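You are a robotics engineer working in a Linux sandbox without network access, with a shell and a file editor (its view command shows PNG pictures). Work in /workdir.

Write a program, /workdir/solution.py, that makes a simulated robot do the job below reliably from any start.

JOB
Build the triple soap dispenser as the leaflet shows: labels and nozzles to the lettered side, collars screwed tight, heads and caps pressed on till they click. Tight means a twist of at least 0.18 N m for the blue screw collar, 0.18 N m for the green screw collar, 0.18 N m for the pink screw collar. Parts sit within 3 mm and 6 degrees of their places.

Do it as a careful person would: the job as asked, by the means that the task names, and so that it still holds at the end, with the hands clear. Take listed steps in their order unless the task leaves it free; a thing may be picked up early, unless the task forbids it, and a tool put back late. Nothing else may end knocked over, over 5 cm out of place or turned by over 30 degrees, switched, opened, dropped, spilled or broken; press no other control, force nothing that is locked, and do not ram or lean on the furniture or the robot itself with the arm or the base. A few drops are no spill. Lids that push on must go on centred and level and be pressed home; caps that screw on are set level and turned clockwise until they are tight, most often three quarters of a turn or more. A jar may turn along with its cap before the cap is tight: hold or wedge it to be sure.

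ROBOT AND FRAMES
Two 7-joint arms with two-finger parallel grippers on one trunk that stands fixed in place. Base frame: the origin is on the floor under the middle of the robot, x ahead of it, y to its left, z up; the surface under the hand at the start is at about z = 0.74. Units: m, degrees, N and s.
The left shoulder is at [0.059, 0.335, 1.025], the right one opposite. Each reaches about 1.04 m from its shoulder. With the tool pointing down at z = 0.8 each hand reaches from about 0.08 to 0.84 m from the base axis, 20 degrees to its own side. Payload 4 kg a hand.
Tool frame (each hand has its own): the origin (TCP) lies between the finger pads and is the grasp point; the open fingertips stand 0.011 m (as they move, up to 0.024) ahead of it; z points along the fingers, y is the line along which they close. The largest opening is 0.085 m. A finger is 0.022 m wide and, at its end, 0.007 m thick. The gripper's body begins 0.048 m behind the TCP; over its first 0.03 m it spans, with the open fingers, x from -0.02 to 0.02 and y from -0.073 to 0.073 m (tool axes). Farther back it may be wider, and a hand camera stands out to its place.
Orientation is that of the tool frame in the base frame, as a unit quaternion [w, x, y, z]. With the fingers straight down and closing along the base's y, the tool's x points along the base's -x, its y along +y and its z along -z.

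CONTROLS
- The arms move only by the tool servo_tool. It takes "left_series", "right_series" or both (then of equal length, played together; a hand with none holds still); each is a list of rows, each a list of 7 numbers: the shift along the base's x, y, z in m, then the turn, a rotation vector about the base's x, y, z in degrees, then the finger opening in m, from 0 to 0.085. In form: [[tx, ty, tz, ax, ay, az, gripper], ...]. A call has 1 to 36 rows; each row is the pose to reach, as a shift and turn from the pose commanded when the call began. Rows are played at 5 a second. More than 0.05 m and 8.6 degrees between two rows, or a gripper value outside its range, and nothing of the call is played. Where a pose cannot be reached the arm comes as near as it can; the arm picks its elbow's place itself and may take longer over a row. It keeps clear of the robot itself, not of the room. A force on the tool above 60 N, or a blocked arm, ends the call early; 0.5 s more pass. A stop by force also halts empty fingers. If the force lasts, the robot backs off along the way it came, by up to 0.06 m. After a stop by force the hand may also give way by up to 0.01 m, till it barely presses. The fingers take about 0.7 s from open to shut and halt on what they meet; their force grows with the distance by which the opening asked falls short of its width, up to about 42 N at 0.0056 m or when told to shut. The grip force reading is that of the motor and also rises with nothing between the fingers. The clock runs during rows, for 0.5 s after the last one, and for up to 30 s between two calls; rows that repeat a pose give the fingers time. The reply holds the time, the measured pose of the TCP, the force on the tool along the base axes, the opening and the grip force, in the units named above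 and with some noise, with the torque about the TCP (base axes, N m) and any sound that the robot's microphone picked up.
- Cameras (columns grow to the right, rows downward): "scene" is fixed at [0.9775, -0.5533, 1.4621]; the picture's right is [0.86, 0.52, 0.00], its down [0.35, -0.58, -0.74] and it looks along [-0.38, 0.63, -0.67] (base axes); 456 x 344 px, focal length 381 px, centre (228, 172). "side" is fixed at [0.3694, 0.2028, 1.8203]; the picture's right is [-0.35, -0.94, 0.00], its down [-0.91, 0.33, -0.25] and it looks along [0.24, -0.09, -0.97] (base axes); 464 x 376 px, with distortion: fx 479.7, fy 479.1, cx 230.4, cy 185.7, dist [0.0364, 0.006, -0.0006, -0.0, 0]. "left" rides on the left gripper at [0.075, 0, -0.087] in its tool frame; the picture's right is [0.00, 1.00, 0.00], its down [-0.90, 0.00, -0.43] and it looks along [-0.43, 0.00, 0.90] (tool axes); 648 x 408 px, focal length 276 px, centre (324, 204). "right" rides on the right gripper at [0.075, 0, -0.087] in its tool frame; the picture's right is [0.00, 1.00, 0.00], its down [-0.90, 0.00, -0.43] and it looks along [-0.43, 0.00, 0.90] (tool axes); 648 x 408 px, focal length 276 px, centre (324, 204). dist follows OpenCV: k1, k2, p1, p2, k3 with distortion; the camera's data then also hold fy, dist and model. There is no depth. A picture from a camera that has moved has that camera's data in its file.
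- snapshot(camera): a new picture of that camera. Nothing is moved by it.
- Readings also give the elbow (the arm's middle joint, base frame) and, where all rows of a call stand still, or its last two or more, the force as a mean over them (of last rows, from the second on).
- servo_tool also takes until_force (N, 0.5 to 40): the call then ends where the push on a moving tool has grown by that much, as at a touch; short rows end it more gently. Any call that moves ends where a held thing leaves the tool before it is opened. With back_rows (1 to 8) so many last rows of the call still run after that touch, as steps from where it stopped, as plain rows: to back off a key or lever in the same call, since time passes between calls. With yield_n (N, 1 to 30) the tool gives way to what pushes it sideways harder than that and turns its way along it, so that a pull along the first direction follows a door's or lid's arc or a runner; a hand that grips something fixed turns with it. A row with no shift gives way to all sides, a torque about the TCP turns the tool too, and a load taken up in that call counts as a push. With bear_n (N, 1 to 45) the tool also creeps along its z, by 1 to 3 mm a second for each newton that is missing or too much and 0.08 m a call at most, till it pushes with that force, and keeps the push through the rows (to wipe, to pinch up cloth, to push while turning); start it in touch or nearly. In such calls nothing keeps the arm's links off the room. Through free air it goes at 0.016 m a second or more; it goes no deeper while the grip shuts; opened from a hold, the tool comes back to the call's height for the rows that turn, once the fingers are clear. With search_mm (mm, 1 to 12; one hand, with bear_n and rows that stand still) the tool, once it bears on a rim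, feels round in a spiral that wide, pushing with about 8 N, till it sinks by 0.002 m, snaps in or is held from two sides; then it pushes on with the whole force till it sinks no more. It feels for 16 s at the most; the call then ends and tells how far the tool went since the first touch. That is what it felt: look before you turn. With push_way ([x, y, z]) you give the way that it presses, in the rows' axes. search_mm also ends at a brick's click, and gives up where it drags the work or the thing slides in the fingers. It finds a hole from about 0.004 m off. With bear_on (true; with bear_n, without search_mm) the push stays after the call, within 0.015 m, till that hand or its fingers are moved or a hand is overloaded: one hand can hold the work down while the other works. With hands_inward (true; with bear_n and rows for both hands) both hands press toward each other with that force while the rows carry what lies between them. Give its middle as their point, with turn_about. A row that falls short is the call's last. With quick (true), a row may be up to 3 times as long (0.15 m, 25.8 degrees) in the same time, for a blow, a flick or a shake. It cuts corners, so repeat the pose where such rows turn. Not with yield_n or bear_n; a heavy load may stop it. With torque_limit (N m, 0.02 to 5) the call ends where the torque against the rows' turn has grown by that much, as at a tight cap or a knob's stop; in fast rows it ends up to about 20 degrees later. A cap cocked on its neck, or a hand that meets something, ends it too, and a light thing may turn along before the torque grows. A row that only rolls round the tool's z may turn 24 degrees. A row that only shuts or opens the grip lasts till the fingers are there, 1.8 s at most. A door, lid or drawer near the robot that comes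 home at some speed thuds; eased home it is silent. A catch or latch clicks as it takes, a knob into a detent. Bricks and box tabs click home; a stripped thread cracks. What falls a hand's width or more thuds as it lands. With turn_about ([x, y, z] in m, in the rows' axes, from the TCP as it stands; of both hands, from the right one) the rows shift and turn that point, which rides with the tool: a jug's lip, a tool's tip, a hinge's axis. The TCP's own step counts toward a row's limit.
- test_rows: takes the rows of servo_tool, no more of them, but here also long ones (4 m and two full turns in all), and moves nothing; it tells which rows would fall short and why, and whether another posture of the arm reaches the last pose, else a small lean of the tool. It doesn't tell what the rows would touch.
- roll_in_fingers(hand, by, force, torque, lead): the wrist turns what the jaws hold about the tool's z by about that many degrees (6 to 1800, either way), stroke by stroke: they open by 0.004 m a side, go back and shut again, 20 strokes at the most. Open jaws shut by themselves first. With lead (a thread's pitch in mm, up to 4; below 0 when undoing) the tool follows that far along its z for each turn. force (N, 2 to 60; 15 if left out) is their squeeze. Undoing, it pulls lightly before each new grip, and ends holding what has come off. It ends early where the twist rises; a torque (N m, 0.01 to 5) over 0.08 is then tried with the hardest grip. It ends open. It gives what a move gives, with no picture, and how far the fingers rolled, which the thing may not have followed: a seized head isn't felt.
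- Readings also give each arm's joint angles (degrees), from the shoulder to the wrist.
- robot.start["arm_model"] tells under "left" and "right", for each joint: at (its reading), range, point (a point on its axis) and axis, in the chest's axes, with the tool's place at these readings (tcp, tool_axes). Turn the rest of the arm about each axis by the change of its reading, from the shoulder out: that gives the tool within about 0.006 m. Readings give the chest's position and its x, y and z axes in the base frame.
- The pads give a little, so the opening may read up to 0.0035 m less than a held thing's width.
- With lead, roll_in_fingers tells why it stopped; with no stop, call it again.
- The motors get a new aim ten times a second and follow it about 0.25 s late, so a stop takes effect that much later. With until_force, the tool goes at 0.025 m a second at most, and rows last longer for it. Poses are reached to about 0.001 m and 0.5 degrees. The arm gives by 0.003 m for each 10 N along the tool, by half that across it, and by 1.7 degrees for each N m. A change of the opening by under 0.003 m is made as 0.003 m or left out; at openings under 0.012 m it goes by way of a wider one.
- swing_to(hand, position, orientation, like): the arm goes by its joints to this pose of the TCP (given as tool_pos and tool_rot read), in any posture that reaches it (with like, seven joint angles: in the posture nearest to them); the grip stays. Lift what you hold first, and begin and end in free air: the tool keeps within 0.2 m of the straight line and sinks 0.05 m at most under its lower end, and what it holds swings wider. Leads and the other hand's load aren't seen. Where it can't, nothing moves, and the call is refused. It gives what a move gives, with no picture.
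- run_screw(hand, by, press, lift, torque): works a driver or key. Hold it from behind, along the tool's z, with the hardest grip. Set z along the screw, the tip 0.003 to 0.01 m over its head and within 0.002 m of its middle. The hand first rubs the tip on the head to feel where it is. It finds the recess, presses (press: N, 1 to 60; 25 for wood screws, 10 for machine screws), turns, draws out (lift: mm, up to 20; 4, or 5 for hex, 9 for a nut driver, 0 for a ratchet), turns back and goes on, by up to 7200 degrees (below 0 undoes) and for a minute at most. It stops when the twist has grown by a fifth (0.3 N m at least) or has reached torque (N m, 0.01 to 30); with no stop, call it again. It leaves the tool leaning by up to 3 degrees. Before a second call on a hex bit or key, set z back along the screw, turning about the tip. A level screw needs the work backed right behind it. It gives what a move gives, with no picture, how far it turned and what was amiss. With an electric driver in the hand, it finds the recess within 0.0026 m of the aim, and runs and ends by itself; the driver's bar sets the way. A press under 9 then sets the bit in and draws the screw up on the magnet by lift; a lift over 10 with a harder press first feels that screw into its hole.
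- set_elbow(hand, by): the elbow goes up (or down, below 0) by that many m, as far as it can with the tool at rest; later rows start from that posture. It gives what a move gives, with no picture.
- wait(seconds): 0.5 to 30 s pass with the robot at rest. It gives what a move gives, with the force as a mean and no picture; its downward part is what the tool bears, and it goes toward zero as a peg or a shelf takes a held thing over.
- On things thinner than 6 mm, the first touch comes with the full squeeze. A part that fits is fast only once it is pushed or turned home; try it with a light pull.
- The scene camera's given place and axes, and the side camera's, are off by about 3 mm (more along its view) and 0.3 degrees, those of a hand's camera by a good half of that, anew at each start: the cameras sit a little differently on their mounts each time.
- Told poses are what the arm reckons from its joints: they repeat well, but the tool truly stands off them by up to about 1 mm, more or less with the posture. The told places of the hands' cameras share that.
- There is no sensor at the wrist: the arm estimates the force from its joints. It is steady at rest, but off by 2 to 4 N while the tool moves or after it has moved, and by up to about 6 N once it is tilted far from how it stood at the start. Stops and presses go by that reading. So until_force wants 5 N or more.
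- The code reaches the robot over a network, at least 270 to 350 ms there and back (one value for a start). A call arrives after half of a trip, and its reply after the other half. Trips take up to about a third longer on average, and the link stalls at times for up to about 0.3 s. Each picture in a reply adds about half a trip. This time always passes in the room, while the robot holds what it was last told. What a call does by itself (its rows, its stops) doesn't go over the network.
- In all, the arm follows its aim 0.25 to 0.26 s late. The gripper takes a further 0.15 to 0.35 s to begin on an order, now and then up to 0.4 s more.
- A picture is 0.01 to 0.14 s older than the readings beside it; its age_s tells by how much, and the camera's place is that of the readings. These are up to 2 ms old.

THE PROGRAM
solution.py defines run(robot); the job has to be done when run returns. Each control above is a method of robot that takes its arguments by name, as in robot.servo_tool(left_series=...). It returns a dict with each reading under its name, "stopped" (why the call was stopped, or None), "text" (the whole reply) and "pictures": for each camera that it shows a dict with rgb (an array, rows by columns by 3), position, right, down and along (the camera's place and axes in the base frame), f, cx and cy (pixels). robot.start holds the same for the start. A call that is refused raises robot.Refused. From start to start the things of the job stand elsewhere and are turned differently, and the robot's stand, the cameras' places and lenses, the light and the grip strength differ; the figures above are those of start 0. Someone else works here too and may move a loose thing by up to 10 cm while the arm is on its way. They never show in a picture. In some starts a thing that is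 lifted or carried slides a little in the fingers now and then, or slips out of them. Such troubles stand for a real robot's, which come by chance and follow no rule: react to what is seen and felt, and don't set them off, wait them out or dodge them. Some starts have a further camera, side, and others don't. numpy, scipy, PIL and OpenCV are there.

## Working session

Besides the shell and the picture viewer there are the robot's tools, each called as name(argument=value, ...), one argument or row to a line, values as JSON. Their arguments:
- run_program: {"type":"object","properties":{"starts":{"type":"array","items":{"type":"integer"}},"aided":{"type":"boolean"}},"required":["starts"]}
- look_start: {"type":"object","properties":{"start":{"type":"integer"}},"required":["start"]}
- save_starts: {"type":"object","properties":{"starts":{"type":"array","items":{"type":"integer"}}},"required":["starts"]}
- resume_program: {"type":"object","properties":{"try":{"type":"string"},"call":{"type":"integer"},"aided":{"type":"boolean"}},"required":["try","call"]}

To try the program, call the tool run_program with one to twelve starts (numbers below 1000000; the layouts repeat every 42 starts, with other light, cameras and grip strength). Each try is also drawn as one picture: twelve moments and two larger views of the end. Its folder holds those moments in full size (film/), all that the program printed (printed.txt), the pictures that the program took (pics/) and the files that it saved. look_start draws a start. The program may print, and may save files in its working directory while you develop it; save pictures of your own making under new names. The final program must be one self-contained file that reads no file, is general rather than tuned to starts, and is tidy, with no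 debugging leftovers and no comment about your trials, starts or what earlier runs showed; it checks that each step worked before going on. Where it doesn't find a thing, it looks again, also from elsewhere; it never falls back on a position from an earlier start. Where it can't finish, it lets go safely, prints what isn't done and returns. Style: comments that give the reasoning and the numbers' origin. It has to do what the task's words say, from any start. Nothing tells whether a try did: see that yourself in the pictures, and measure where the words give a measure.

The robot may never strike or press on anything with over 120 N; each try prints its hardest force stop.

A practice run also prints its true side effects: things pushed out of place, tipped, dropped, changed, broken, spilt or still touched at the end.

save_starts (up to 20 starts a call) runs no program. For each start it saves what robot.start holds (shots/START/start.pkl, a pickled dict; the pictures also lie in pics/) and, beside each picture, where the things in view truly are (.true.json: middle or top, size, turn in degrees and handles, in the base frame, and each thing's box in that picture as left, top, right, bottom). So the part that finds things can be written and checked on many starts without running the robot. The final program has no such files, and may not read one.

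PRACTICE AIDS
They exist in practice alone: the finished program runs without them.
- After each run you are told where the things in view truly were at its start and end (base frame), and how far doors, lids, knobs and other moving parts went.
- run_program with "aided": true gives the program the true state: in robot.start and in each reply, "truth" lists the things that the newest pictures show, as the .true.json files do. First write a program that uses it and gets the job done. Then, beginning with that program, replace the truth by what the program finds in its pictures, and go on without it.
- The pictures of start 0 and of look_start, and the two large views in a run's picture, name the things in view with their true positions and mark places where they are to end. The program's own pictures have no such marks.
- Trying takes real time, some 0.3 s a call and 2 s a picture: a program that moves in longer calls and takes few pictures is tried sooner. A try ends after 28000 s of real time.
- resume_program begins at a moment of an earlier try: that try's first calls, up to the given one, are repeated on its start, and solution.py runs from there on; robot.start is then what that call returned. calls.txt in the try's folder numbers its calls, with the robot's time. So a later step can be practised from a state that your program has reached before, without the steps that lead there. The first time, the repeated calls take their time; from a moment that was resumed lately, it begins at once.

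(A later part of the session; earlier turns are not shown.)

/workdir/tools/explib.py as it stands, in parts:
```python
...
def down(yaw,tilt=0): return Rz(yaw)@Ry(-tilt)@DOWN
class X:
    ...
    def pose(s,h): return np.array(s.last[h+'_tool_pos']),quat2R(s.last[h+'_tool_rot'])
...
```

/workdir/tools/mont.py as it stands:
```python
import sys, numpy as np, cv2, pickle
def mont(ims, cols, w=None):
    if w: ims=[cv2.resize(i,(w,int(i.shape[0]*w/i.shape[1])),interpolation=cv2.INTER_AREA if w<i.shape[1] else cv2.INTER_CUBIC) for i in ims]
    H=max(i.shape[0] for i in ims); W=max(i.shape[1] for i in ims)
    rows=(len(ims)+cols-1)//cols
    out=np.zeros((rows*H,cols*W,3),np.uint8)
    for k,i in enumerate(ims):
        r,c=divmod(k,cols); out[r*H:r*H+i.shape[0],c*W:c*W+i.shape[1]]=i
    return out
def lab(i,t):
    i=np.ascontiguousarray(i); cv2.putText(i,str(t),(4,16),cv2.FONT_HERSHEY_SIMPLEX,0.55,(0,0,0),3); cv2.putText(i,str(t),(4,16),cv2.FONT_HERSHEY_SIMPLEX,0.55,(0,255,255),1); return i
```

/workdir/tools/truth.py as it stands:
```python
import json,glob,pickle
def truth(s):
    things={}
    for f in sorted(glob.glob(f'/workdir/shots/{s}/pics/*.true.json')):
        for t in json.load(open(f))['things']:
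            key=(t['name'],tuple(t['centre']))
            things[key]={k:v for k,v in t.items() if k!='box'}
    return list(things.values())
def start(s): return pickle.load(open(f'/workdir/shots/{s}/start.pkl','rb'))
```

View /workdir/view/a.png

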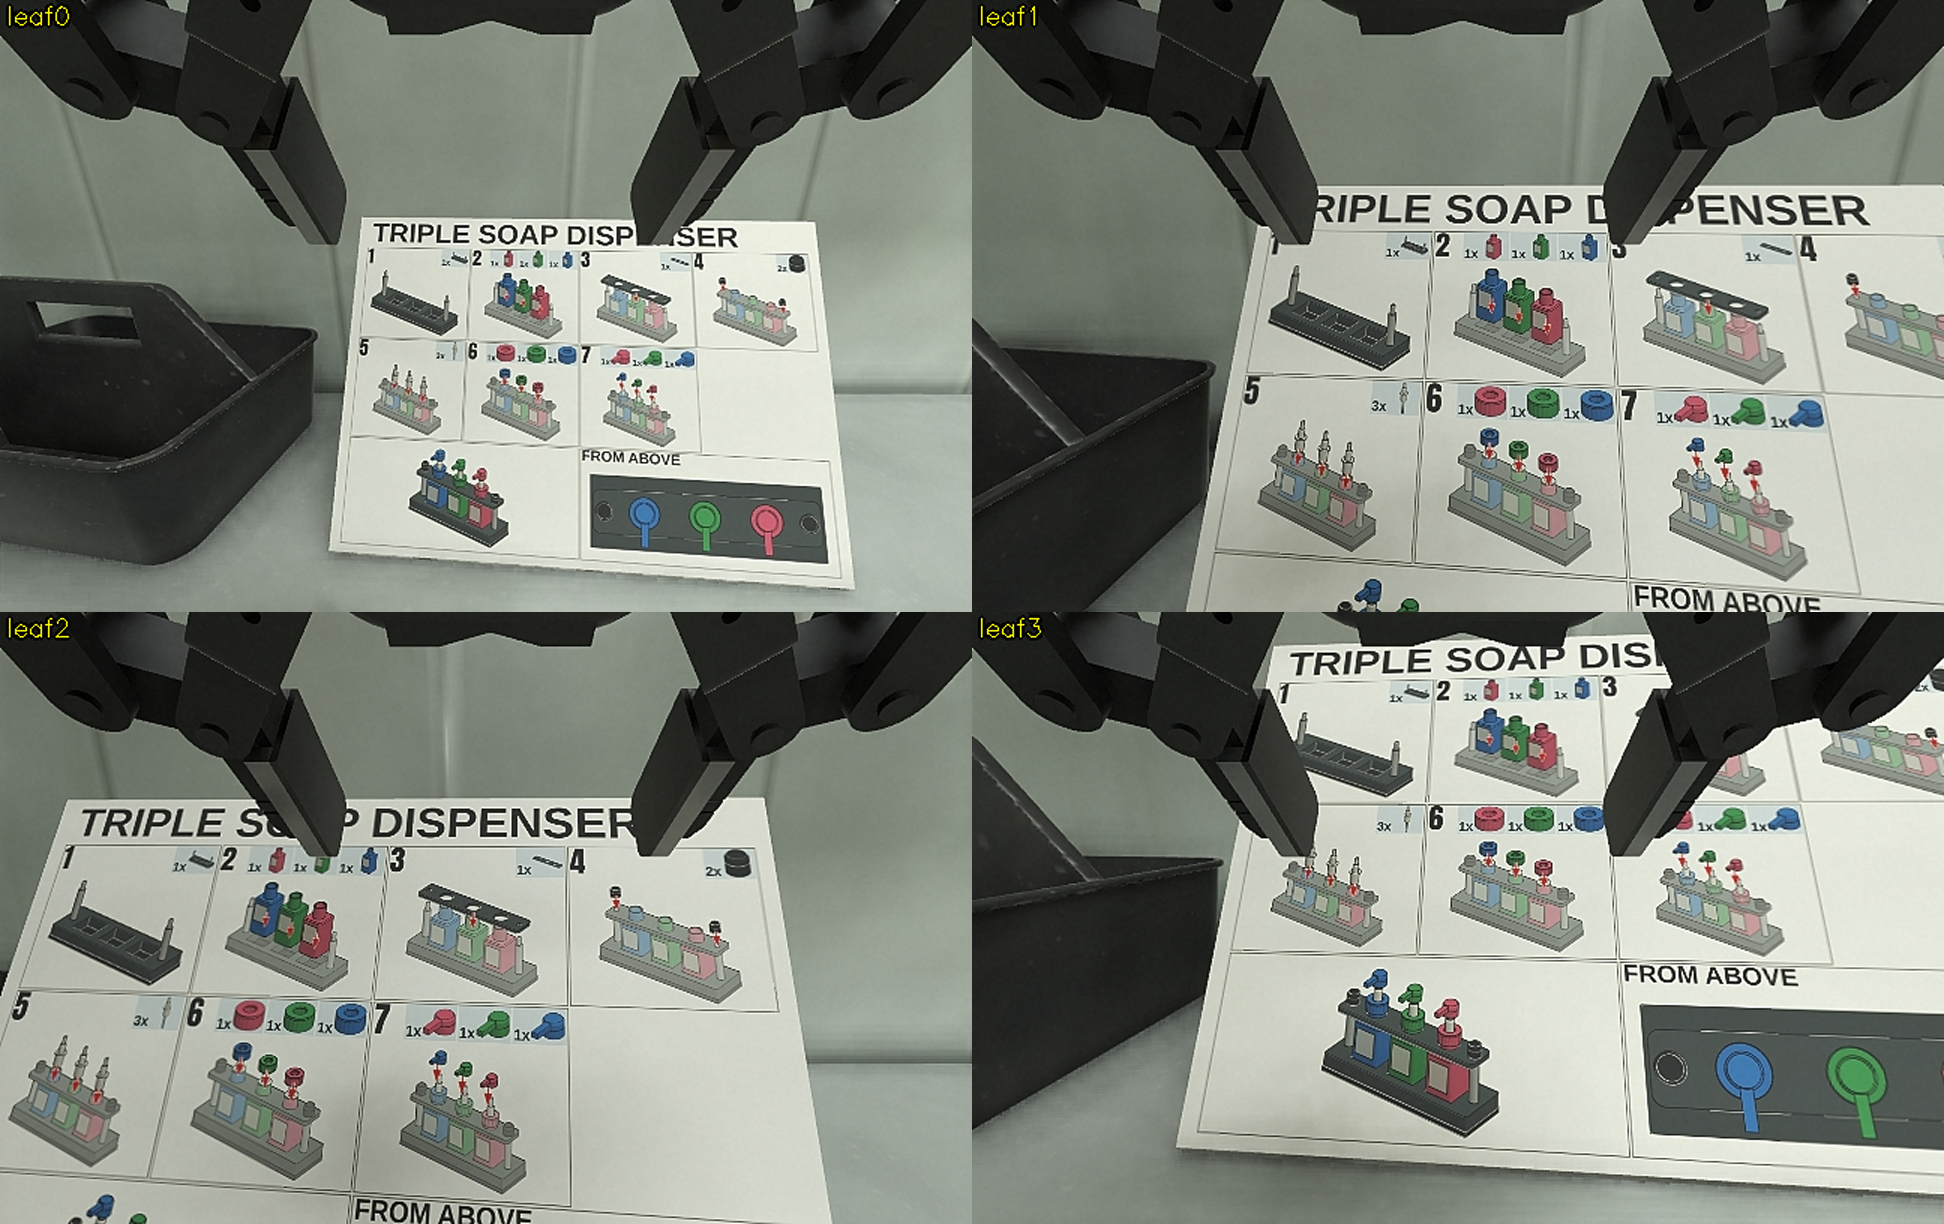

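View /workdir/view/b.png

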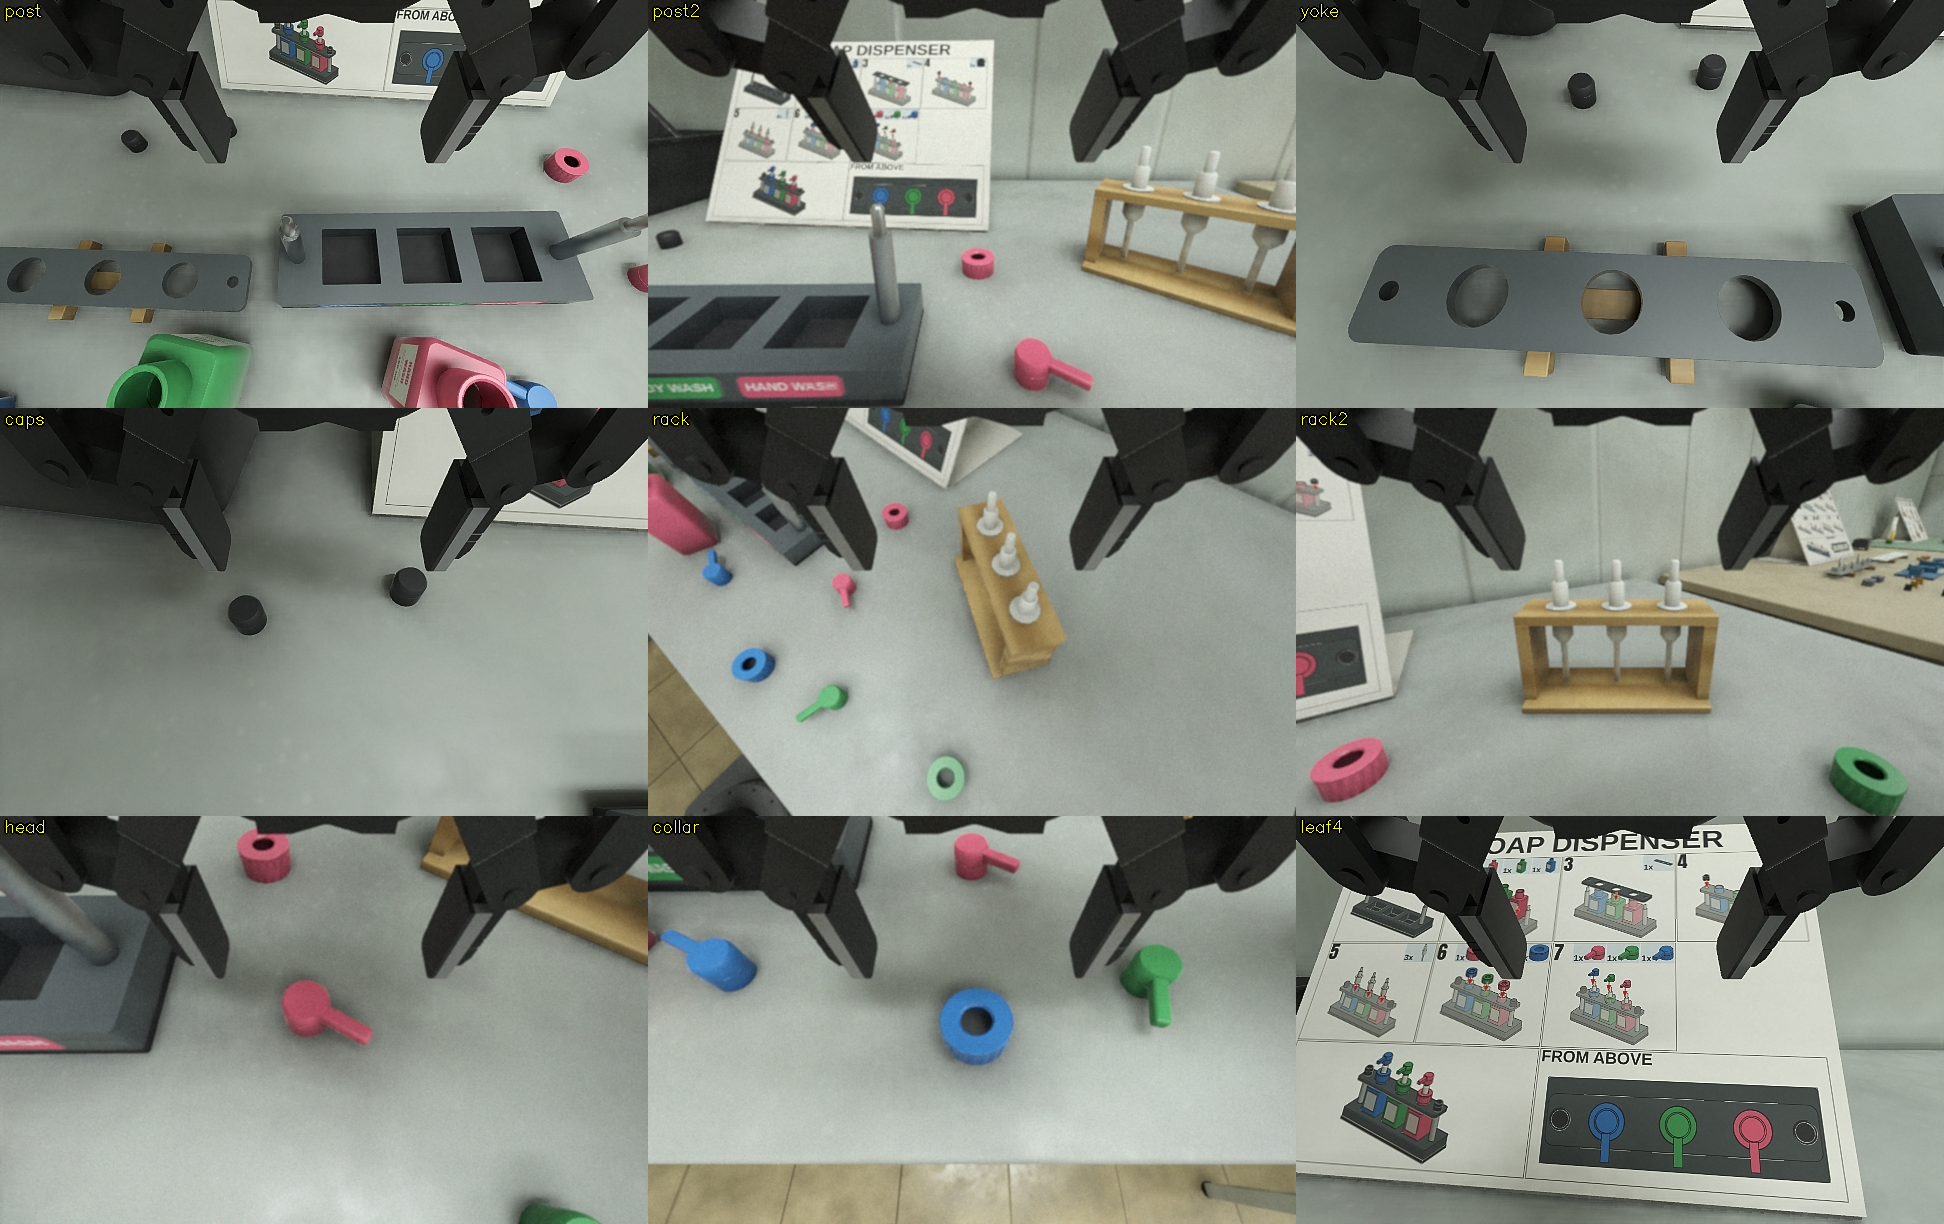

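```bash
cd /workdir
python3 -c "
import sys; sys.path.insert(0,'tools')
from truth import *
import numpy as np
L=np.array([0.06,0.33]);R=np.array([0.06,-0.33])
for s in range(42):
    T=truth(s)
    sd=[t for t in T if t['name']=='dispenser stand'][0]
    c=np.array(sd['centre'][:2]); a=np.radians(sd['yaw']); u=np.array([np.cos(a),np.sin(a)])
    dl=[np.linalg.norm(c+u*k-L) for k in (-.112,-.064,0,.064,.112)]
    dr=[np.linalg.norm(c+u*k-R) for k in (-.112,-.064,0,.064,.112)]
    far=[]
    for t in T:
        p=np.array(t['centre'][:2]); l,r=np.linalg.norm(p-L),np.linalg.norm(p-R)
        own=l if any(k in t['name'] for k in('bottle','yoke','cap')) else r
        if t is not sd and (own>0.70 or own<0.25): far.append('%s L%.2f R%.2f'%(t['name'].replace('dispenser ','').replace('screw ','').replace('pump ',''),l,r))
    ins=[np.array(t['centre'][:2]) for t in T if 'insert' in t['name']]
    print(s,'standL post %.2f pock %.2f | R pock %.2f'%(max(dl),max(dl[1:4]),max(dr[1:4])),'insL %.2f'%max(np.linalg.norm(i-L) for i in ins),far)
m=start(0)['arm_model']['left']; P=np.array(m['point']); print(np.linalg.norm(P[3]-P[1]),np.linalg.norm(P[5]-P[3]),np.linalg.norm(P[5]-m['tcp']))
"
```

```text
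0 standL post 0.67 pock 0.65 | R pock 0.77 insL 0.90 ['pink collar L0.79 R0.73', 'lock cap L0.74 R0.98', 'lock cap L0.72 R1.04']
1 standL post 0.64 pock 0.61 | R pock 0.60 insL 0.87 []
2 standL post 0.59 pock 0.56 | R pock 0.53 insL 0.86 []
3 standL post 0.62 pock 0.58 | R pock 0.68 insL 0.79 []
4 standL post 0.72 pock 0.69 | R pock 0.66 insL 0.85 ['pink bottle L0.73 R0.90', 'green collar L0.86 R0.77', 'green head L0.80 R0.71', 'pink collar L0.95 R0.77']
5 standL post 0.62 pock 0.59 | R pock 0.70 insL 0.74 ['green head L0.68 R0.70']
6 standL post 0.73 pock 0.69 | R pock 0.68 insL 0.92 []
7 standL post 0.70 pock 0.67 | R pock 0.69 insL 0.87 ['blue bottle L0.71 R0.77', 'pink bottle L0.81 R0.78', 'green head L0.72 R0.71']
8 standL post 0.58 pock 0.55 | R pock 0.52 insL 0.89 []
9 standL post 0.67 pock 0.63 | R pock 0.53 insL 0.86 []
10 standL post 0.58 pock 0.53 | R pock 0.43 insL 0.98 []
11 standL post 0.52 pock 0.51 | R pock 0.50 insL 0.82 ['lock cap L0.21 R0.72']
12 standL post 0.52 pock 0.50 | R pock 0.54 insL 0.86 ['green bottle L0.25 R0.60']
13 standL post 0.71 pock 0.67 | R pock 0.76 insL 0.92 ['green bottle L0.74 R1.06', 'pink bottle L0.72 R0.97', 'pink head L0.84 R0.84']
14 standL post 0.73 pock 0.71 | R pock 0.88 insL 0.85 ['insert L0.79 R0.70', 'blue collar L0.87 R0.78', 'blue head L0.96 R0.80', 'pink head L0.63 R0.71']
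15 standL post 0.71 pock 0.68 | R pock 0.71 insL 0.95 ['blue collar L0.76 R0.82']
16 standL post 0.65 pock 0.62 | R pock 0.67 insL 0.84 ['blue collar L0.73 R0.71', 'pink collar L0.97 R0.79']
17 standL post 0.78 pock 0.74 | R pock 0.52 insL 1.04 ['pink collar L0.86 R0.77', 'pink head L1.13 R0.77']
18 standL post 0.69 pock 0.67 | R pock 0.79 insL 0.92 ['insert L0.87 R0.70', 'pink bottle L0.72 R0.92']
19 standL post 0.79 pock 0.75 | R pock 0.62 insL 0.94 ['blue bottle L0.78 R0.80', 'blue collar L0.89 R0.73', 'pink collar L0.83 R0.77']
20 standL post 0.68 pock 0.65 | R pock 0.60 insL 0.88 ['pink bottle L0.75 R0.60']
21 standL post 0.75 pock 0.72 | R pock 0.71 insL 0.95 ['blue bottle L0.72 R0.82', 'insert L0.88 R0.70', 'pink bottle L0.79 R0.76', 'lock cap L0.71 R0.85']
22 standL post 0.58 pock 0.54 | R pock 0.64 insL 0.86 ['lock cap L0.23 R0.61']
23 standL post 0.53 pock 0.51 | R pock 0.65 insL 0.71 ['lock cap L0.24 R0.70']
24 standL post 0.78 pock 0.77 | R pock 0.69 insL 1.00 []
25 standL post 0.59 pock 0.56 | R pock 0.64 insL 0.82 ['green collar L0.67 R0.70']
26 standL post 0.62 pock 0.59 | R pock 0.68 insL 0.77 ['pink collar L0.48 R0.71']
27 standL post 0.76 pock 0.72 | R pock 0.58 insL 0.84 ['blue bottle L0.23 R0.61']
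28 standL post 0.56 pock 0.53 | R pock 0.59 insL 0.86 ['green head L1.00 R0.72']
29 standL post 0.73 pock 0.71 | R pock 0.76 insL 0.88 ['blue bottle L0.73 R0.90', 'blue collar L1.03 R0.82']
30 standL post 0.67 pock 0.62 | R pock 0.63 insL 0.89 ['blue collar L0.74 R0.78', 'green collar L0.87 R0.77', 'pink collar L0.62 R0.82', 'lock cap L0.72 R0.83']
31 standL post 0.66 pock 0.62 | R pock 0.58 insL 0.83 ['pink bottle L0.25 R0.71']
32 standL post 0.61 pock 0.58 | R pock 0.68 insL 0.78 ['blue collar L0.62 R0.75', 'green collar L0.67 R0.22', 'lock cap L0.22 R0.70']
33 standL post 0.85 pock 0.82 | R pock 0.70 insL 1.01 ['insert L0.99 R0.73', 'insert L1.00 R0.70', 'green collar L1.11 R0.72']
34 standL post 0.72 pock 0.69 | R pock 0.67 insL 0.95 ['green bottle L0.73 R0.80']
35 standL post 0.57 pock 0.54 | R pock 0.63 insL 0.87 ['pink bottle L0.24 R0.65']
36 standL post 0.70 pock 0.68 | R pock 0.68 insL 0.91 ['pink bottle L0.74 R0.80', 'blue collar L0.80 R0.71', 'pink collar L0.98 R0.71']
37 standL post 0.63 pock 0.59 | R pock 0.53 insL 0.76 ['pink collar L0.62 R0.24']
38 standL post 0.56 pock 0.51 | R pock 0.55 insL 0.74 []
39 standL post 0.74 pock 0.70 | R pock 0.52 insL 0.91 ['pink bottle L0.71 R0.61']
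40 standL post 0.58 pock 0.56 | R pock 0.57 insL 0.75 []
41 standL post 0.80 pock 0.76 | R pock 0.60 insL 1.00 []
0.42073999096829384 0.3144405031162493 0.30950001615508843
```

```bash
cd /workdir; python3 -c "
import sys; sys.path.insert(0,'tools')
from truth import *
from mont import *
ims=[]
for s in range(42):
    st=start(s); o=[]
    for h in ('left','right'):
        im=st['pictures'][h]['rgb']; g=im.astype(np.float32).mean(2)
        roi=g[240:330,160:240]
        gx=np.hypot(cv2.Sobel(roi,-1,1,0),cv2.Sobel(roi,-1,0,1))
        gb=cv2.GaussianBlur(roi,(0,0),2); gx2=np.hypot(cv2.Sobel(gb,-1,1,0),cv2.Sobel(gb,-1,0,1))
        o.append('%s sharp %.2f'%(h,np.percentile(gx,99)/np.percentile(gx2,99)))
        if s<12: ims.append(lab(im[:,:,::-1],f'{s} {h}'))
    print(s,o, end=' | ' if s%2==0 else '\n')
cv2.imwrite('view/a.png',mont(ims[:16],4,486))
"
```

```text
0 ['left sharp 3.08', 'right sharp 1.95'] | 1 ['left sharp 2.91', 'right sharp 2.78']
2 ['left sharp 2.39', 'right sharp 3.05'] | 3 ['left sharp 2.04', 'right sharp 2.92']
4 ['left sharp 3.17', 'right sharp 2.79'] | 5 ['left sharp 2.67', 'right sharp 2.96']
6 ['left sharp 2.31', 'right sharp 2.05'] | 7 ['left sharp 1.93', 'right sharp 3.06']
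8 ['left sharp 2.16', 'right sharp 2.46'] | 9 ['left sharp 2.16', 'right sharp 2.49']
10 ['left sharp 3.15', 'right sharp 2.42'] | 11 ['left sharp 2.87', 'right sharp 3.16']
12 ['left sharp 1.99', 'right sharp 2.14'] | 13 ['left sharp 2.35', 'right sharp 3.17']
14 ['left sharp 2.62', 'right sharp 2.09'] | 15 ['left sharp 2.80', 'right sharp 2.34']
16 ['left sharp 2.21', 'right sharp 2.13'] | 17 ['left sharp 2.22', 'right sharp 1.96']
18 ['left sharp 2.62', 'right sharp 2.05'] | 19 ['left sharp 2.77', 'right sharp 2.80']
20 ['left sharp 2.92', 'right sharp 2.86'] | 21 ['left sharp 2.52', 'right sharp 3.00']
22 ['left sharp 2.81', 'right sharp 2.85'] | 23 ['left sharp 2.29', 'right sharp 2.58']
24 ['left sharp 2.54', 'right sharp 2.52'] | 25 ['left sharp 1.98', 'right sharp 2.86']
26 ['left sharp 2.40', 'right sharp 2.66'] | 27 ['left sharp 2.59', 'right sharp 2.70']
28 ['left sharp 1.89', 'right sharp 2.80'] | 29 ['left sharp 2.35', 'right sharp 3.09']
30 ['left sharp 2.92', 'right sharp 2.47'] | 31 ['left sharp 2.72', 'right sharp 2.74']
32 ['left sharp 2.26', 'right sharp 2.23'] | 33 ['left sharp 2.22', 'right sharp 2.72']
34 ['left sharp 3.25', 'right sharp 2.27'] | 35 ['left sharp 2.77', 'right sharp 2.40']
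36 ['left sharp 2.71', 'right sharp 2.83'] | 37 ['left sharp 2.95', 'right sharp 3.12']
38 ['left sharp 1.95', 'right sharp 2.55'] | 39 ['left sharp 2.62', 'right sharp 2.67']
40 ['left sharp 2.39', 'right sharp 2.79'] | 41 ['left sharp 2.38', 'right sharp 2.55']
```

View /workdir/view/a.png

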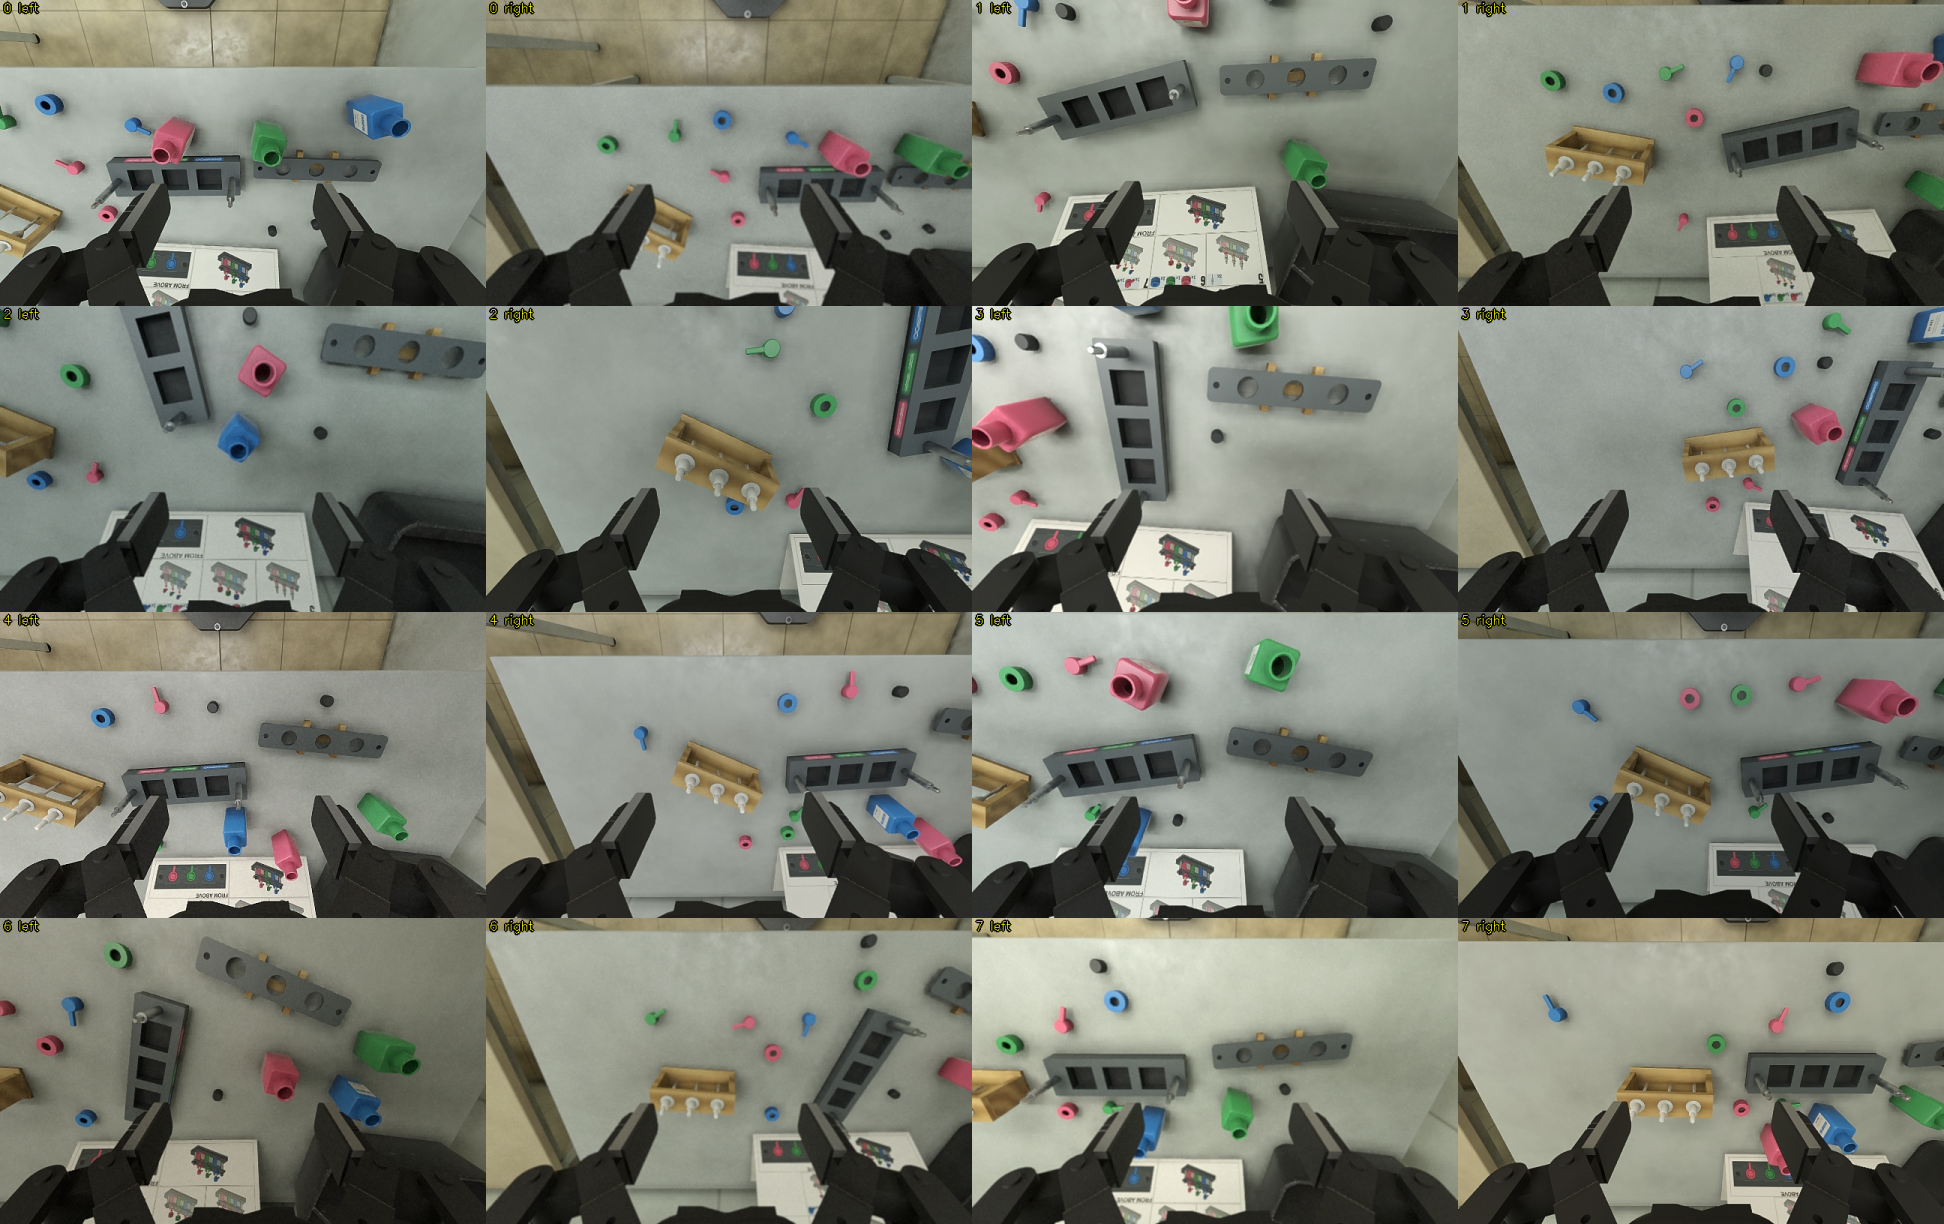

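```bash
cd /workdir; python3 -c "
import sys; sys.path.insert(0,'tools')
from truth import *
for t in truth(37): print(t['name'],t['centre'],t['yaw'])
from mont import *
p=start(37)['pictures']
cv2.imwrite('view/a.png',mont([p[k]['rgb'][:,:,::-1] for k in p],2,800))
"
```

```text
dispenser stand [0.446, -0.052, 0.796] -3.0
blue dispenser bottle [0.587, 0.171, 0.796] -138.0
pump insert [0.42, -0.227, 0.812] -68.0
green dispenser bottle [0.562, 0.341, 0.796] 55.0
pump insert [0.438, -0.273, 0.812] -68.0
pink dispenser bottle [0.295, 0.141, 0.796] 155.0
pump insert [0.457, -0.319, 0.812] -68.0
yoke plate [0.481, 0.17, 0.758] -88.0
blue screw collar [0.621, -0.252, 0.749] -95.0
blue pump head [0.612, -0.154, 0.75] 87.0
green screw collar [0.314, -0.329, 0.749] -44.0
green pump head [0.31, -0.464, 0.75] 49.0
pink screw collar [0.284, -0.251, 0.749] -111.0
pink pump head [0.501, -0.444, 0.75] -97.0
lock cap [0.401, 0.186, 0.749] -12.0
lock cap [0.301, 0.245, 0.749] -79.0
```

View /workdir/view/a.png

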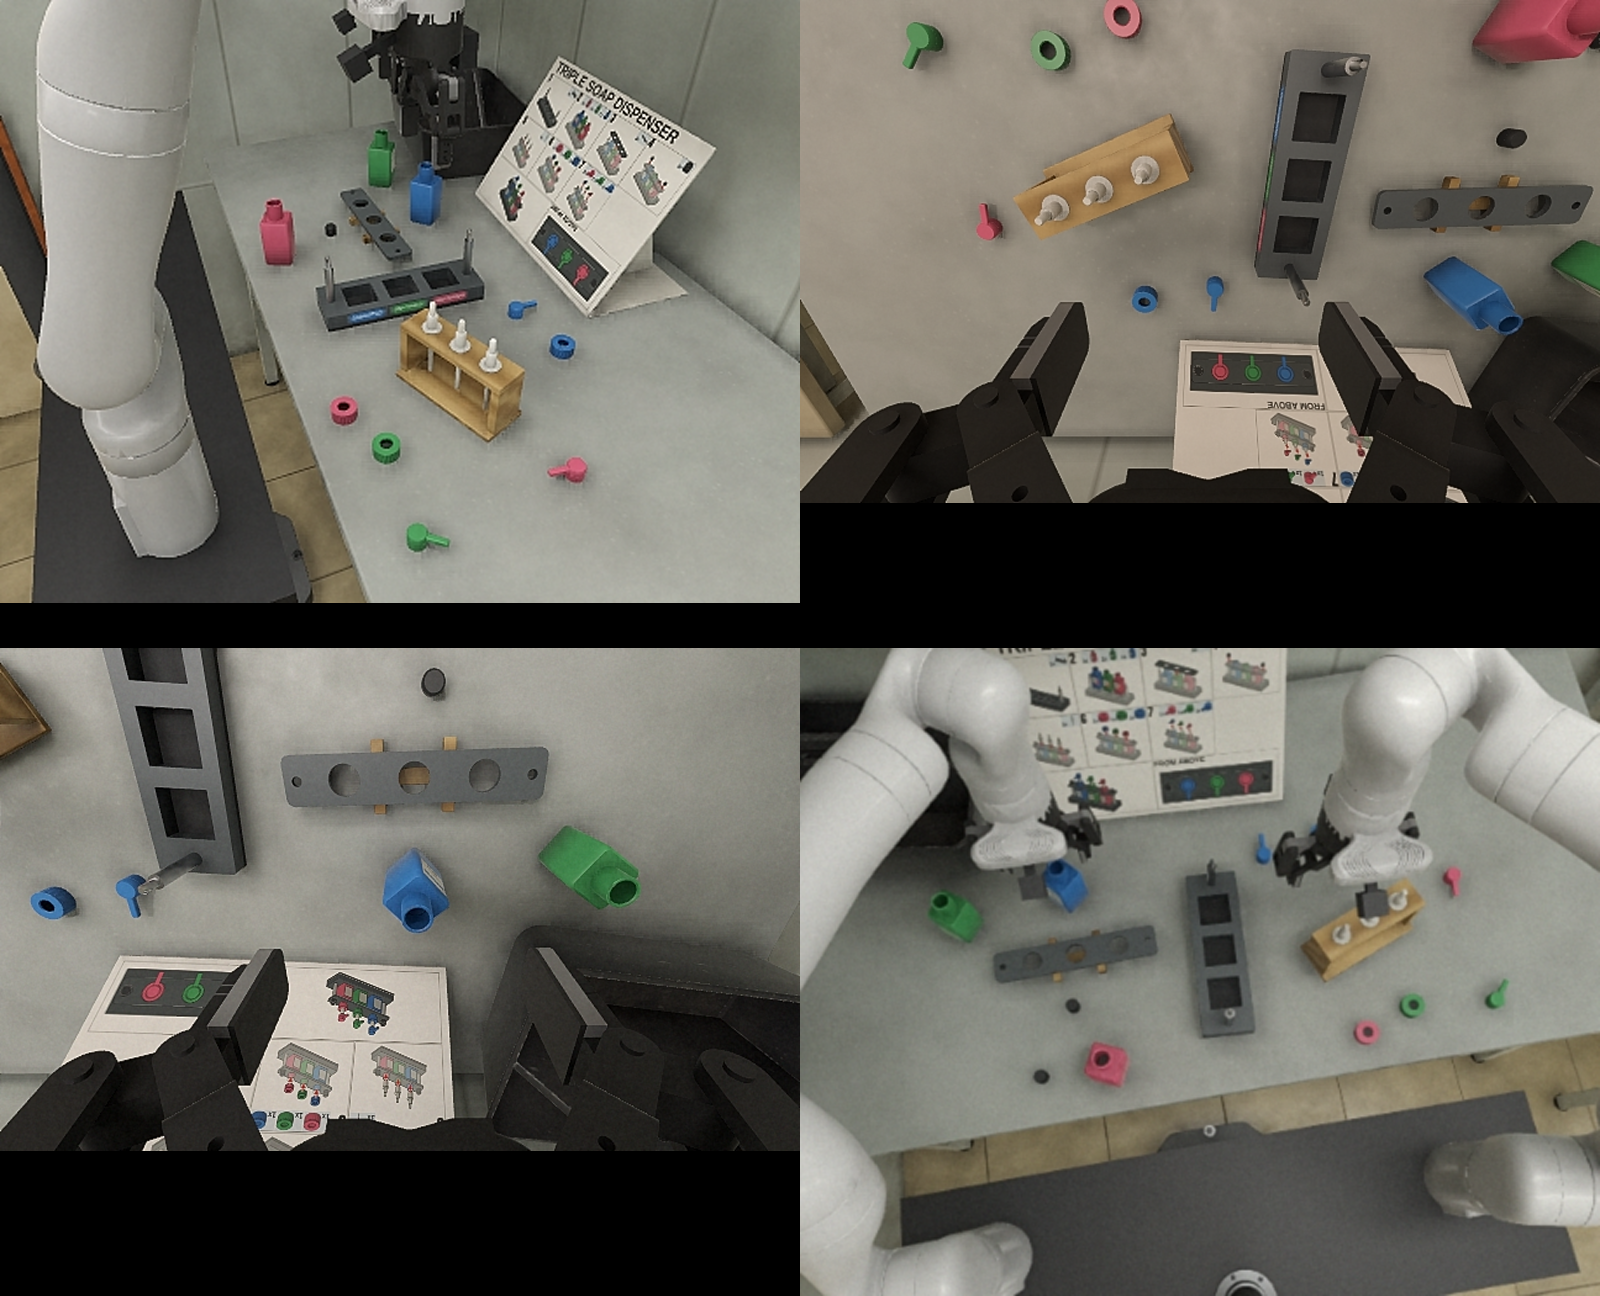

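```bash
cd /workdir; cat >> tools/explib.py <<'EOF'
class Y(X):
    def __init__(s,robot):
        super().__init__(robot); s.yt={'left':[0.,0.],'right':[0.,0.]}
    def go(s,h,p,yaw=None,tilt=0,g=None,hold=0,step=0.045,show=False,**kw):
        p0,R0=s.pose(h); y0,t0=s.yt[h]
        if yaw is None: yaw=y0
        if g is not None: s.g[h]=g
        p=np.array(p,float)
        n=int(max(1,np.ceil(np.linalg.norm(p-p0)/step),np.ceil(np.hypot(yaw-y0,tilt-t0)/8)))
        ps=[(p0+(p-p0)*k/n,down(y0+(yaw-y0)*k/n,t0+(tilt-t0)*k/n)) for k in range(1,n+1)]
        ps+=[ps[-1]]*hold
        while ps:
            ch,ps=ps[:20],ps[20:]
            p0,R0=s.pose(h)
            rows=[[*map(float,q-p0),*map(float,Rot.from_matrix(R@R0.T).as_rotvec(degrees=True)),s.g[h]] for q,R in ch]
            s.last=s.r.servo_tool(**{h+'_series':rows},**kw)
            if s.last['stopped']: break
        s.yt[h]=[yaw,tilt]
        p1,R1=s.pose(h)
        e=np.linalg.norm(p1-p); a=np.degrees(Rot.from_matrix(R1@down(yaw,tilt).T).magnitude())
        if show or s.last['stopped'] or e>0.003 or a>1: s.show(h,'go %s yaw %.0f tilt %.0f err %.1fmm %.1fdeg'%(np.round(p,4),yaw,tilt,e*1e3,a))
        return s.last
    def show(s,h,tag=''):
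        r=s.last
        extra={k:v for k,v in r.items() if not any(k.startswith(a) for a in('left','right','chest','text','truth','pictures','time_s'))}
        print(tag,'t',r['time_s'],r[h+'_tool_pos'],'F',r[h+'_wrist_force'],'T',r[h+'_torque'],'w',r[h+'_grip_width'],'gf',r[h+'_grip_force'],'q',r[h+'_joint angles'],extra)
    def snap(s,h,name):
        r=s.r.snapshot(camera=h)
        pic=dict(r['pictures'][h]); pic['truth']=r.get('truth')
        if h in('left','right'): pic['tool']=s.pose(h); pic['width']=s.last[h+'_grip_width']; pic['q']=s.last[h+'_joint angles']
        pickle.dump(pic,open(f'{name}.pkl','wb'))
        return r
    def view(s,h,target,yaw,tilt,dist,name,ang=20):
        # target seen at angle ang from tool z, dist from the camera
        R=down(yaw,tilt); a=np.radians(ang)
        off=np.array([0.075,0,-0.087])+dist*np.array([-np.sin(a),0,np.cos(a)])
        s.go(h,np.array(target)-R@off,yaw,tilt,hold=1); return s.snap(h,name)
EOF
cat tools/explib.py > solution.py; cat >> solution.py <<'EOF'
def run(robot):
    x=Y(robot)
    x.go('right',[0.40,-0.5,1.05],0)
    for k,y in enumerate((0,90,180,270)): x.view('left',[0.446,-0.052,0.78],y,0,0.22,f'stand{k}')
    x.go('left',[0.48,0.17,0.95],270)
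    for k,y in enumerate((270,180,90,0)): x.view('left',[0.481,0.17,0.76],y,0,0.235,f'yoke{k}')
    x.go('left',[0.56,0.34,0.95],0)
    for k,y in enumerate((0,90,180,270)): x.view('left',[0.562,0.341,0.83],y,0,0.17,f'bottle{k}',ang=25)
    x.go('left',[0.40,0.34,0.95],0)
    x.view('left',[0.562,0.341,0.80],0,35,0.19,f'bottle4',ang=25)
    x.go('left',[0.30,0.30,0.95],0)
    for k,y in enumerate((0,)): x.view('left',[0.301,0.245,0.75],y,0,0.14,f'cap{k}',ang=25)
    x.go('left',[0.30,0.30,0.95],0)
    x.go('left',[0.30,0.30,0.95],270)
    x.view('left',[0.301,0.245,0.75],270,0,0.14,f'cap1',ang=25)
    x.view('left',[0.301,0.245,0.75],270,30,0.14,f'cap2',ang=25)
    x.go('left',[0.40,0.2,1.0],270)
    x.view('left',[0.335,-0.046,0.83],270,35,0.15,f'post0',ang=30)
    x.go('left',[0.40,0.2,1.0],270)
    x.go('left',[0.40,0.45,1.05],90)
    x.go('right',[0.44,-0.27,1.0],0)
    for k,y in enumerate((0,-90,-180,-270)): x.view('right',[0.438,-0.273,0.85],y,0,0.15,f'rack{k}',ang=25)
    x.go('right',[0.44,-0.27,1.0],-270)
    x.go('right',[0.36,-0.30,1.0],20)
    x.view('right',[0.438,-0.273,0.82],22,40,0.17,f'rack4',ang=30)
    x.go('right',[0.36,-0.30,1.0],0)
    x.go('right',[0.50,-0.47,0.95],0)
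    for k,y in enumerate((0,-90)): x.view('right',[0.501,-0.444,0.75],y,0,0.135,f'head{k}',ang=25)
    x.go('right',[0.50,-0.47,0.95],-90)
    x.go('right',[0.50,-0.50,0.95],-270)
    x.view('right',[0.501,-0.444,0.75],-270,0,0.135,f'head2',ang=25)
    x.view('right',[0.501,-0.444,0.75],-270,35,0.135,f'head3',ang=30)
    x.go('right',[0.50,-0.50,0.95],-270)
    x.go('right',[0.314,-0.36,0.95],-270)
    x.view('right',[0.314,-0.329,0.75],-270,0,0.135,f'collar0',ang=25)
    x.view('right',[0.314,-0.329,0.75],-270,30,0.15,f'collar1',ang=30)
    x.go('right',[0.314,-0.36,0.95],-270)
    x.go('right',[0.314,-0.36,0.95],0)
    x.view('right',[0.314,-0.329,0.75],0,0,0.135,f'collar2',ang=25)
    x.go('right',[0.314,-0.36,1.0],0)
    for k,g in enumerate((0.085,0.06,0.045,0.03,0.015,0.0)):
        x.go('right',[0.45,-0.45,0.9] if k else [0.45,-0.45,1.0],0,g=g,hold=4,show=True); x.snap('right',f'grip{k}')
    x.go('right',[0.45,-0.45,1.0],0,g=0.085)
    x.go('right',[0.45,-0.2,0.95],-90)
    x.snap('scene','scene0'); x.snap('side','side0')
    x.go('left',[0.45,0.2,1.0],270)
    x.go('left',[0.45,0.02,0.93],270,55); x.snap('left','other0')
    x.go('right',[0.45,-0.2,0.95],0,hold=1); x.snap('left','other1')
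    x.go('right',[0.45,-0.2,0.95],0,g=0.03,hold=4); x.snap('left','other2')
    x.go('right',[0.45,-0.2,0.95],-90,g=0.03,hold=1); x.snap('left','other3')
EOF
```

```text
(no output)
```

run_program(
  starts=[37],
  aided=true,
)

```text
start 37: the program crashed; ended at 132 s after 63 calls; force stops 0; side effects: none; picture: runs/006_start37/film.png
truly, at the start (base frame, m): dispenser stand middle [0.446, -0.052, 0.796], turned -3.0 degrees; blue dispenser bottle middle [0.587, 0.171, 0.796], turned -138.0 degrees; pump insert middle [0.42, -0.227, 0.812], turned -68.0 degrees; green dispenser bottle middle [0.562, 0.341, 0.796], turned 55.0 degrees; pump insert middle [0.438, -0.273, 0.812], turned -68.0 degrees; pink dispenser bottle middle [0.295, 0.141, 0.796], turned 155.0 degrees; pump insert middle [0.457, -0.319, 0.812], turned -68.0 degrees; yoke plate middle [0.481, 0.17, 0.758], turned -88.0 degrees; blue screw collar middle [0.621, -0.252, 0.749], turned -95.0 degrees; blue pump head middle [0.612, -0.154, 0.75], turned 87.0 degrees; green screw collar middle [0.314, -0.329, 0.749], turned -44.0 degrees; green pump head middle [0.31, -0.464, 0.75], turned 49.0 degrees; pink screw collar middle [0.284, -0.251, 0.749], turned -111.0 degrees; pink pump head middle [0.501, -0.444, 0.75], turned -97.0 degrees; lock cap middle [0.401, 0.186, 0.749], turned -12.0 degrees; lock cap middle [0.301, 0.245, 0.749], turned -79.0 degrees
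truly, at the end (base frame, m): dispenser stand middle [0.446, -0.052, 0.796], turned -3.0 degrees; blue dispenser bottle middle [0.587, 0.171, 0.796], turned -138.0 degrees; pump insert middle [0.42, -0.227, 0.812], turned -68.0 degrees; green dispenser bottle middle [0.562, 0.341, 0.796], turned 55.0 degrees; pump insert middle [0.438, -0.273, 0.812], turned -68.0 degrees; pink dispenser bottle middle [0.295, 0.141, 0.796], turned 155.0 degrees; pump insert middle [0.457, -0.319, 0.812], turned -68.0 degrees; yoke plate middle [0.481, 0.17, 0.758], turned -88.0 degrees; blue screw collar middle [0.621, -0.252, 0.749], turned -95.0 degrees; blue pump head middle [0.612, -0.154, 0.75], turned 87.0 degrees; green screw collar middle [0.314, -0.329, 0.749], turned -44.0 degrees; green pump head middle [0.31, -0.464, 0.75], turned 49.0 degrees; pink screw collar middle [0.284, -0.251, 0.749], turned -111.0 degrees; pink pump head middle [0.501, -0.444, 0.75], turned -97.0 degrees; lock cap middle [0.401, 0.186, 0.749], turned -12.0 degrees; lock cap middle [0.301, 0.245, 0.749], turned -79.0 degrees
go [ 0.395  -0.2904  0.8597] yaw 22 tilt 40 err 39.5mm 11.0deg t 130.0 [0.3853, -0.2927, 0.8979] F [1.8, 0.0, -1.3] T [-0.07, 0.21, -0.1] w 0.0853 gf 0.2 q [-64.5, 14.6, -67.3, 144.9, 49.8, 3.3, 153.7] {'stopped': None}
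go [ 0.36 -0.3   1.  ] yaw 0 tilt 0 err 104.5mm 36.2deg t 131.8 [0.3854, -0.2926, 0.8989] F [1.5, -0.1, -1.4] T [0.01, 0.12, -0.17] w 0.0853 gf 0.1 q [-66.4, 15.5, -70.1, 144.8, 58.5, 4.6, 144.8] {'stopped': None}
Traceback (most recent call last):
  File "solution.py", line 97, in run
    x.go('right',[0.50,-0.47,0.95],0)
    ~~~~^^^^^^^^^^^^^^^^^^^^^^^^^^^^^
  File "solution.py", line 49, in go
    s.last=s.r.servo_tool(**{h+'_series':rows},**kw)
           ~~~~~~~~~~~~~~^^^^^^^^^^^^^^^^^^^^^^^^^^^
Refused: row 1 steps farther than a row can; nothing moved
```

```bash
cd /workdir; cat runs/*start37/printed.txt | cut -c1-330
```

```text
go [ 0.395  -0.2904  0.8597] yaw 22 tilt 40 err 39.5mm 11.0deg t 130.0 [0.3853, -0.2927, 0.8979] F [1.8, 0.0, -1.3] T [-0.07, 0.21, -0.1] w 0.0853 gf 0.2 q [-64.5, 14.6, -67.3, 144.9, 49.8, 3.3, 153.7] {'stopped': None}
go [ 0.36 -0.3   1.  ] yaw 0 tilt 0 err 104.5mm 36.2deg t 131.8 [0.3854, -0.2926, 0.8989] F [1.5, -0.1, -1.4] T [0.01, 0.12, -0.17] w 0.0853 gf 0.1 q [-66.4, 15.5, -70.1, 144.8, 58.5, 4.6, 144.8] {'stopped': None}
Traceback (most recent call last):
  File "solution.py", line 97, in run
    x.go('right',[0.50,-0.47,0.95],0)
    ~~~~^^^^^^^^^^^^^^^^^^^^^^^^^^^^^
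  File "solution.py", line 49, in go
    s.last=s.r.servo_tool(**{h+'_series':rows},**kw)
           ~~~~~~~~~~~~~~^^^^^^^^^^^^^^^^^^^^^^^^^^^
Refused: row 1 steps farther than a row can; nothing moved
```

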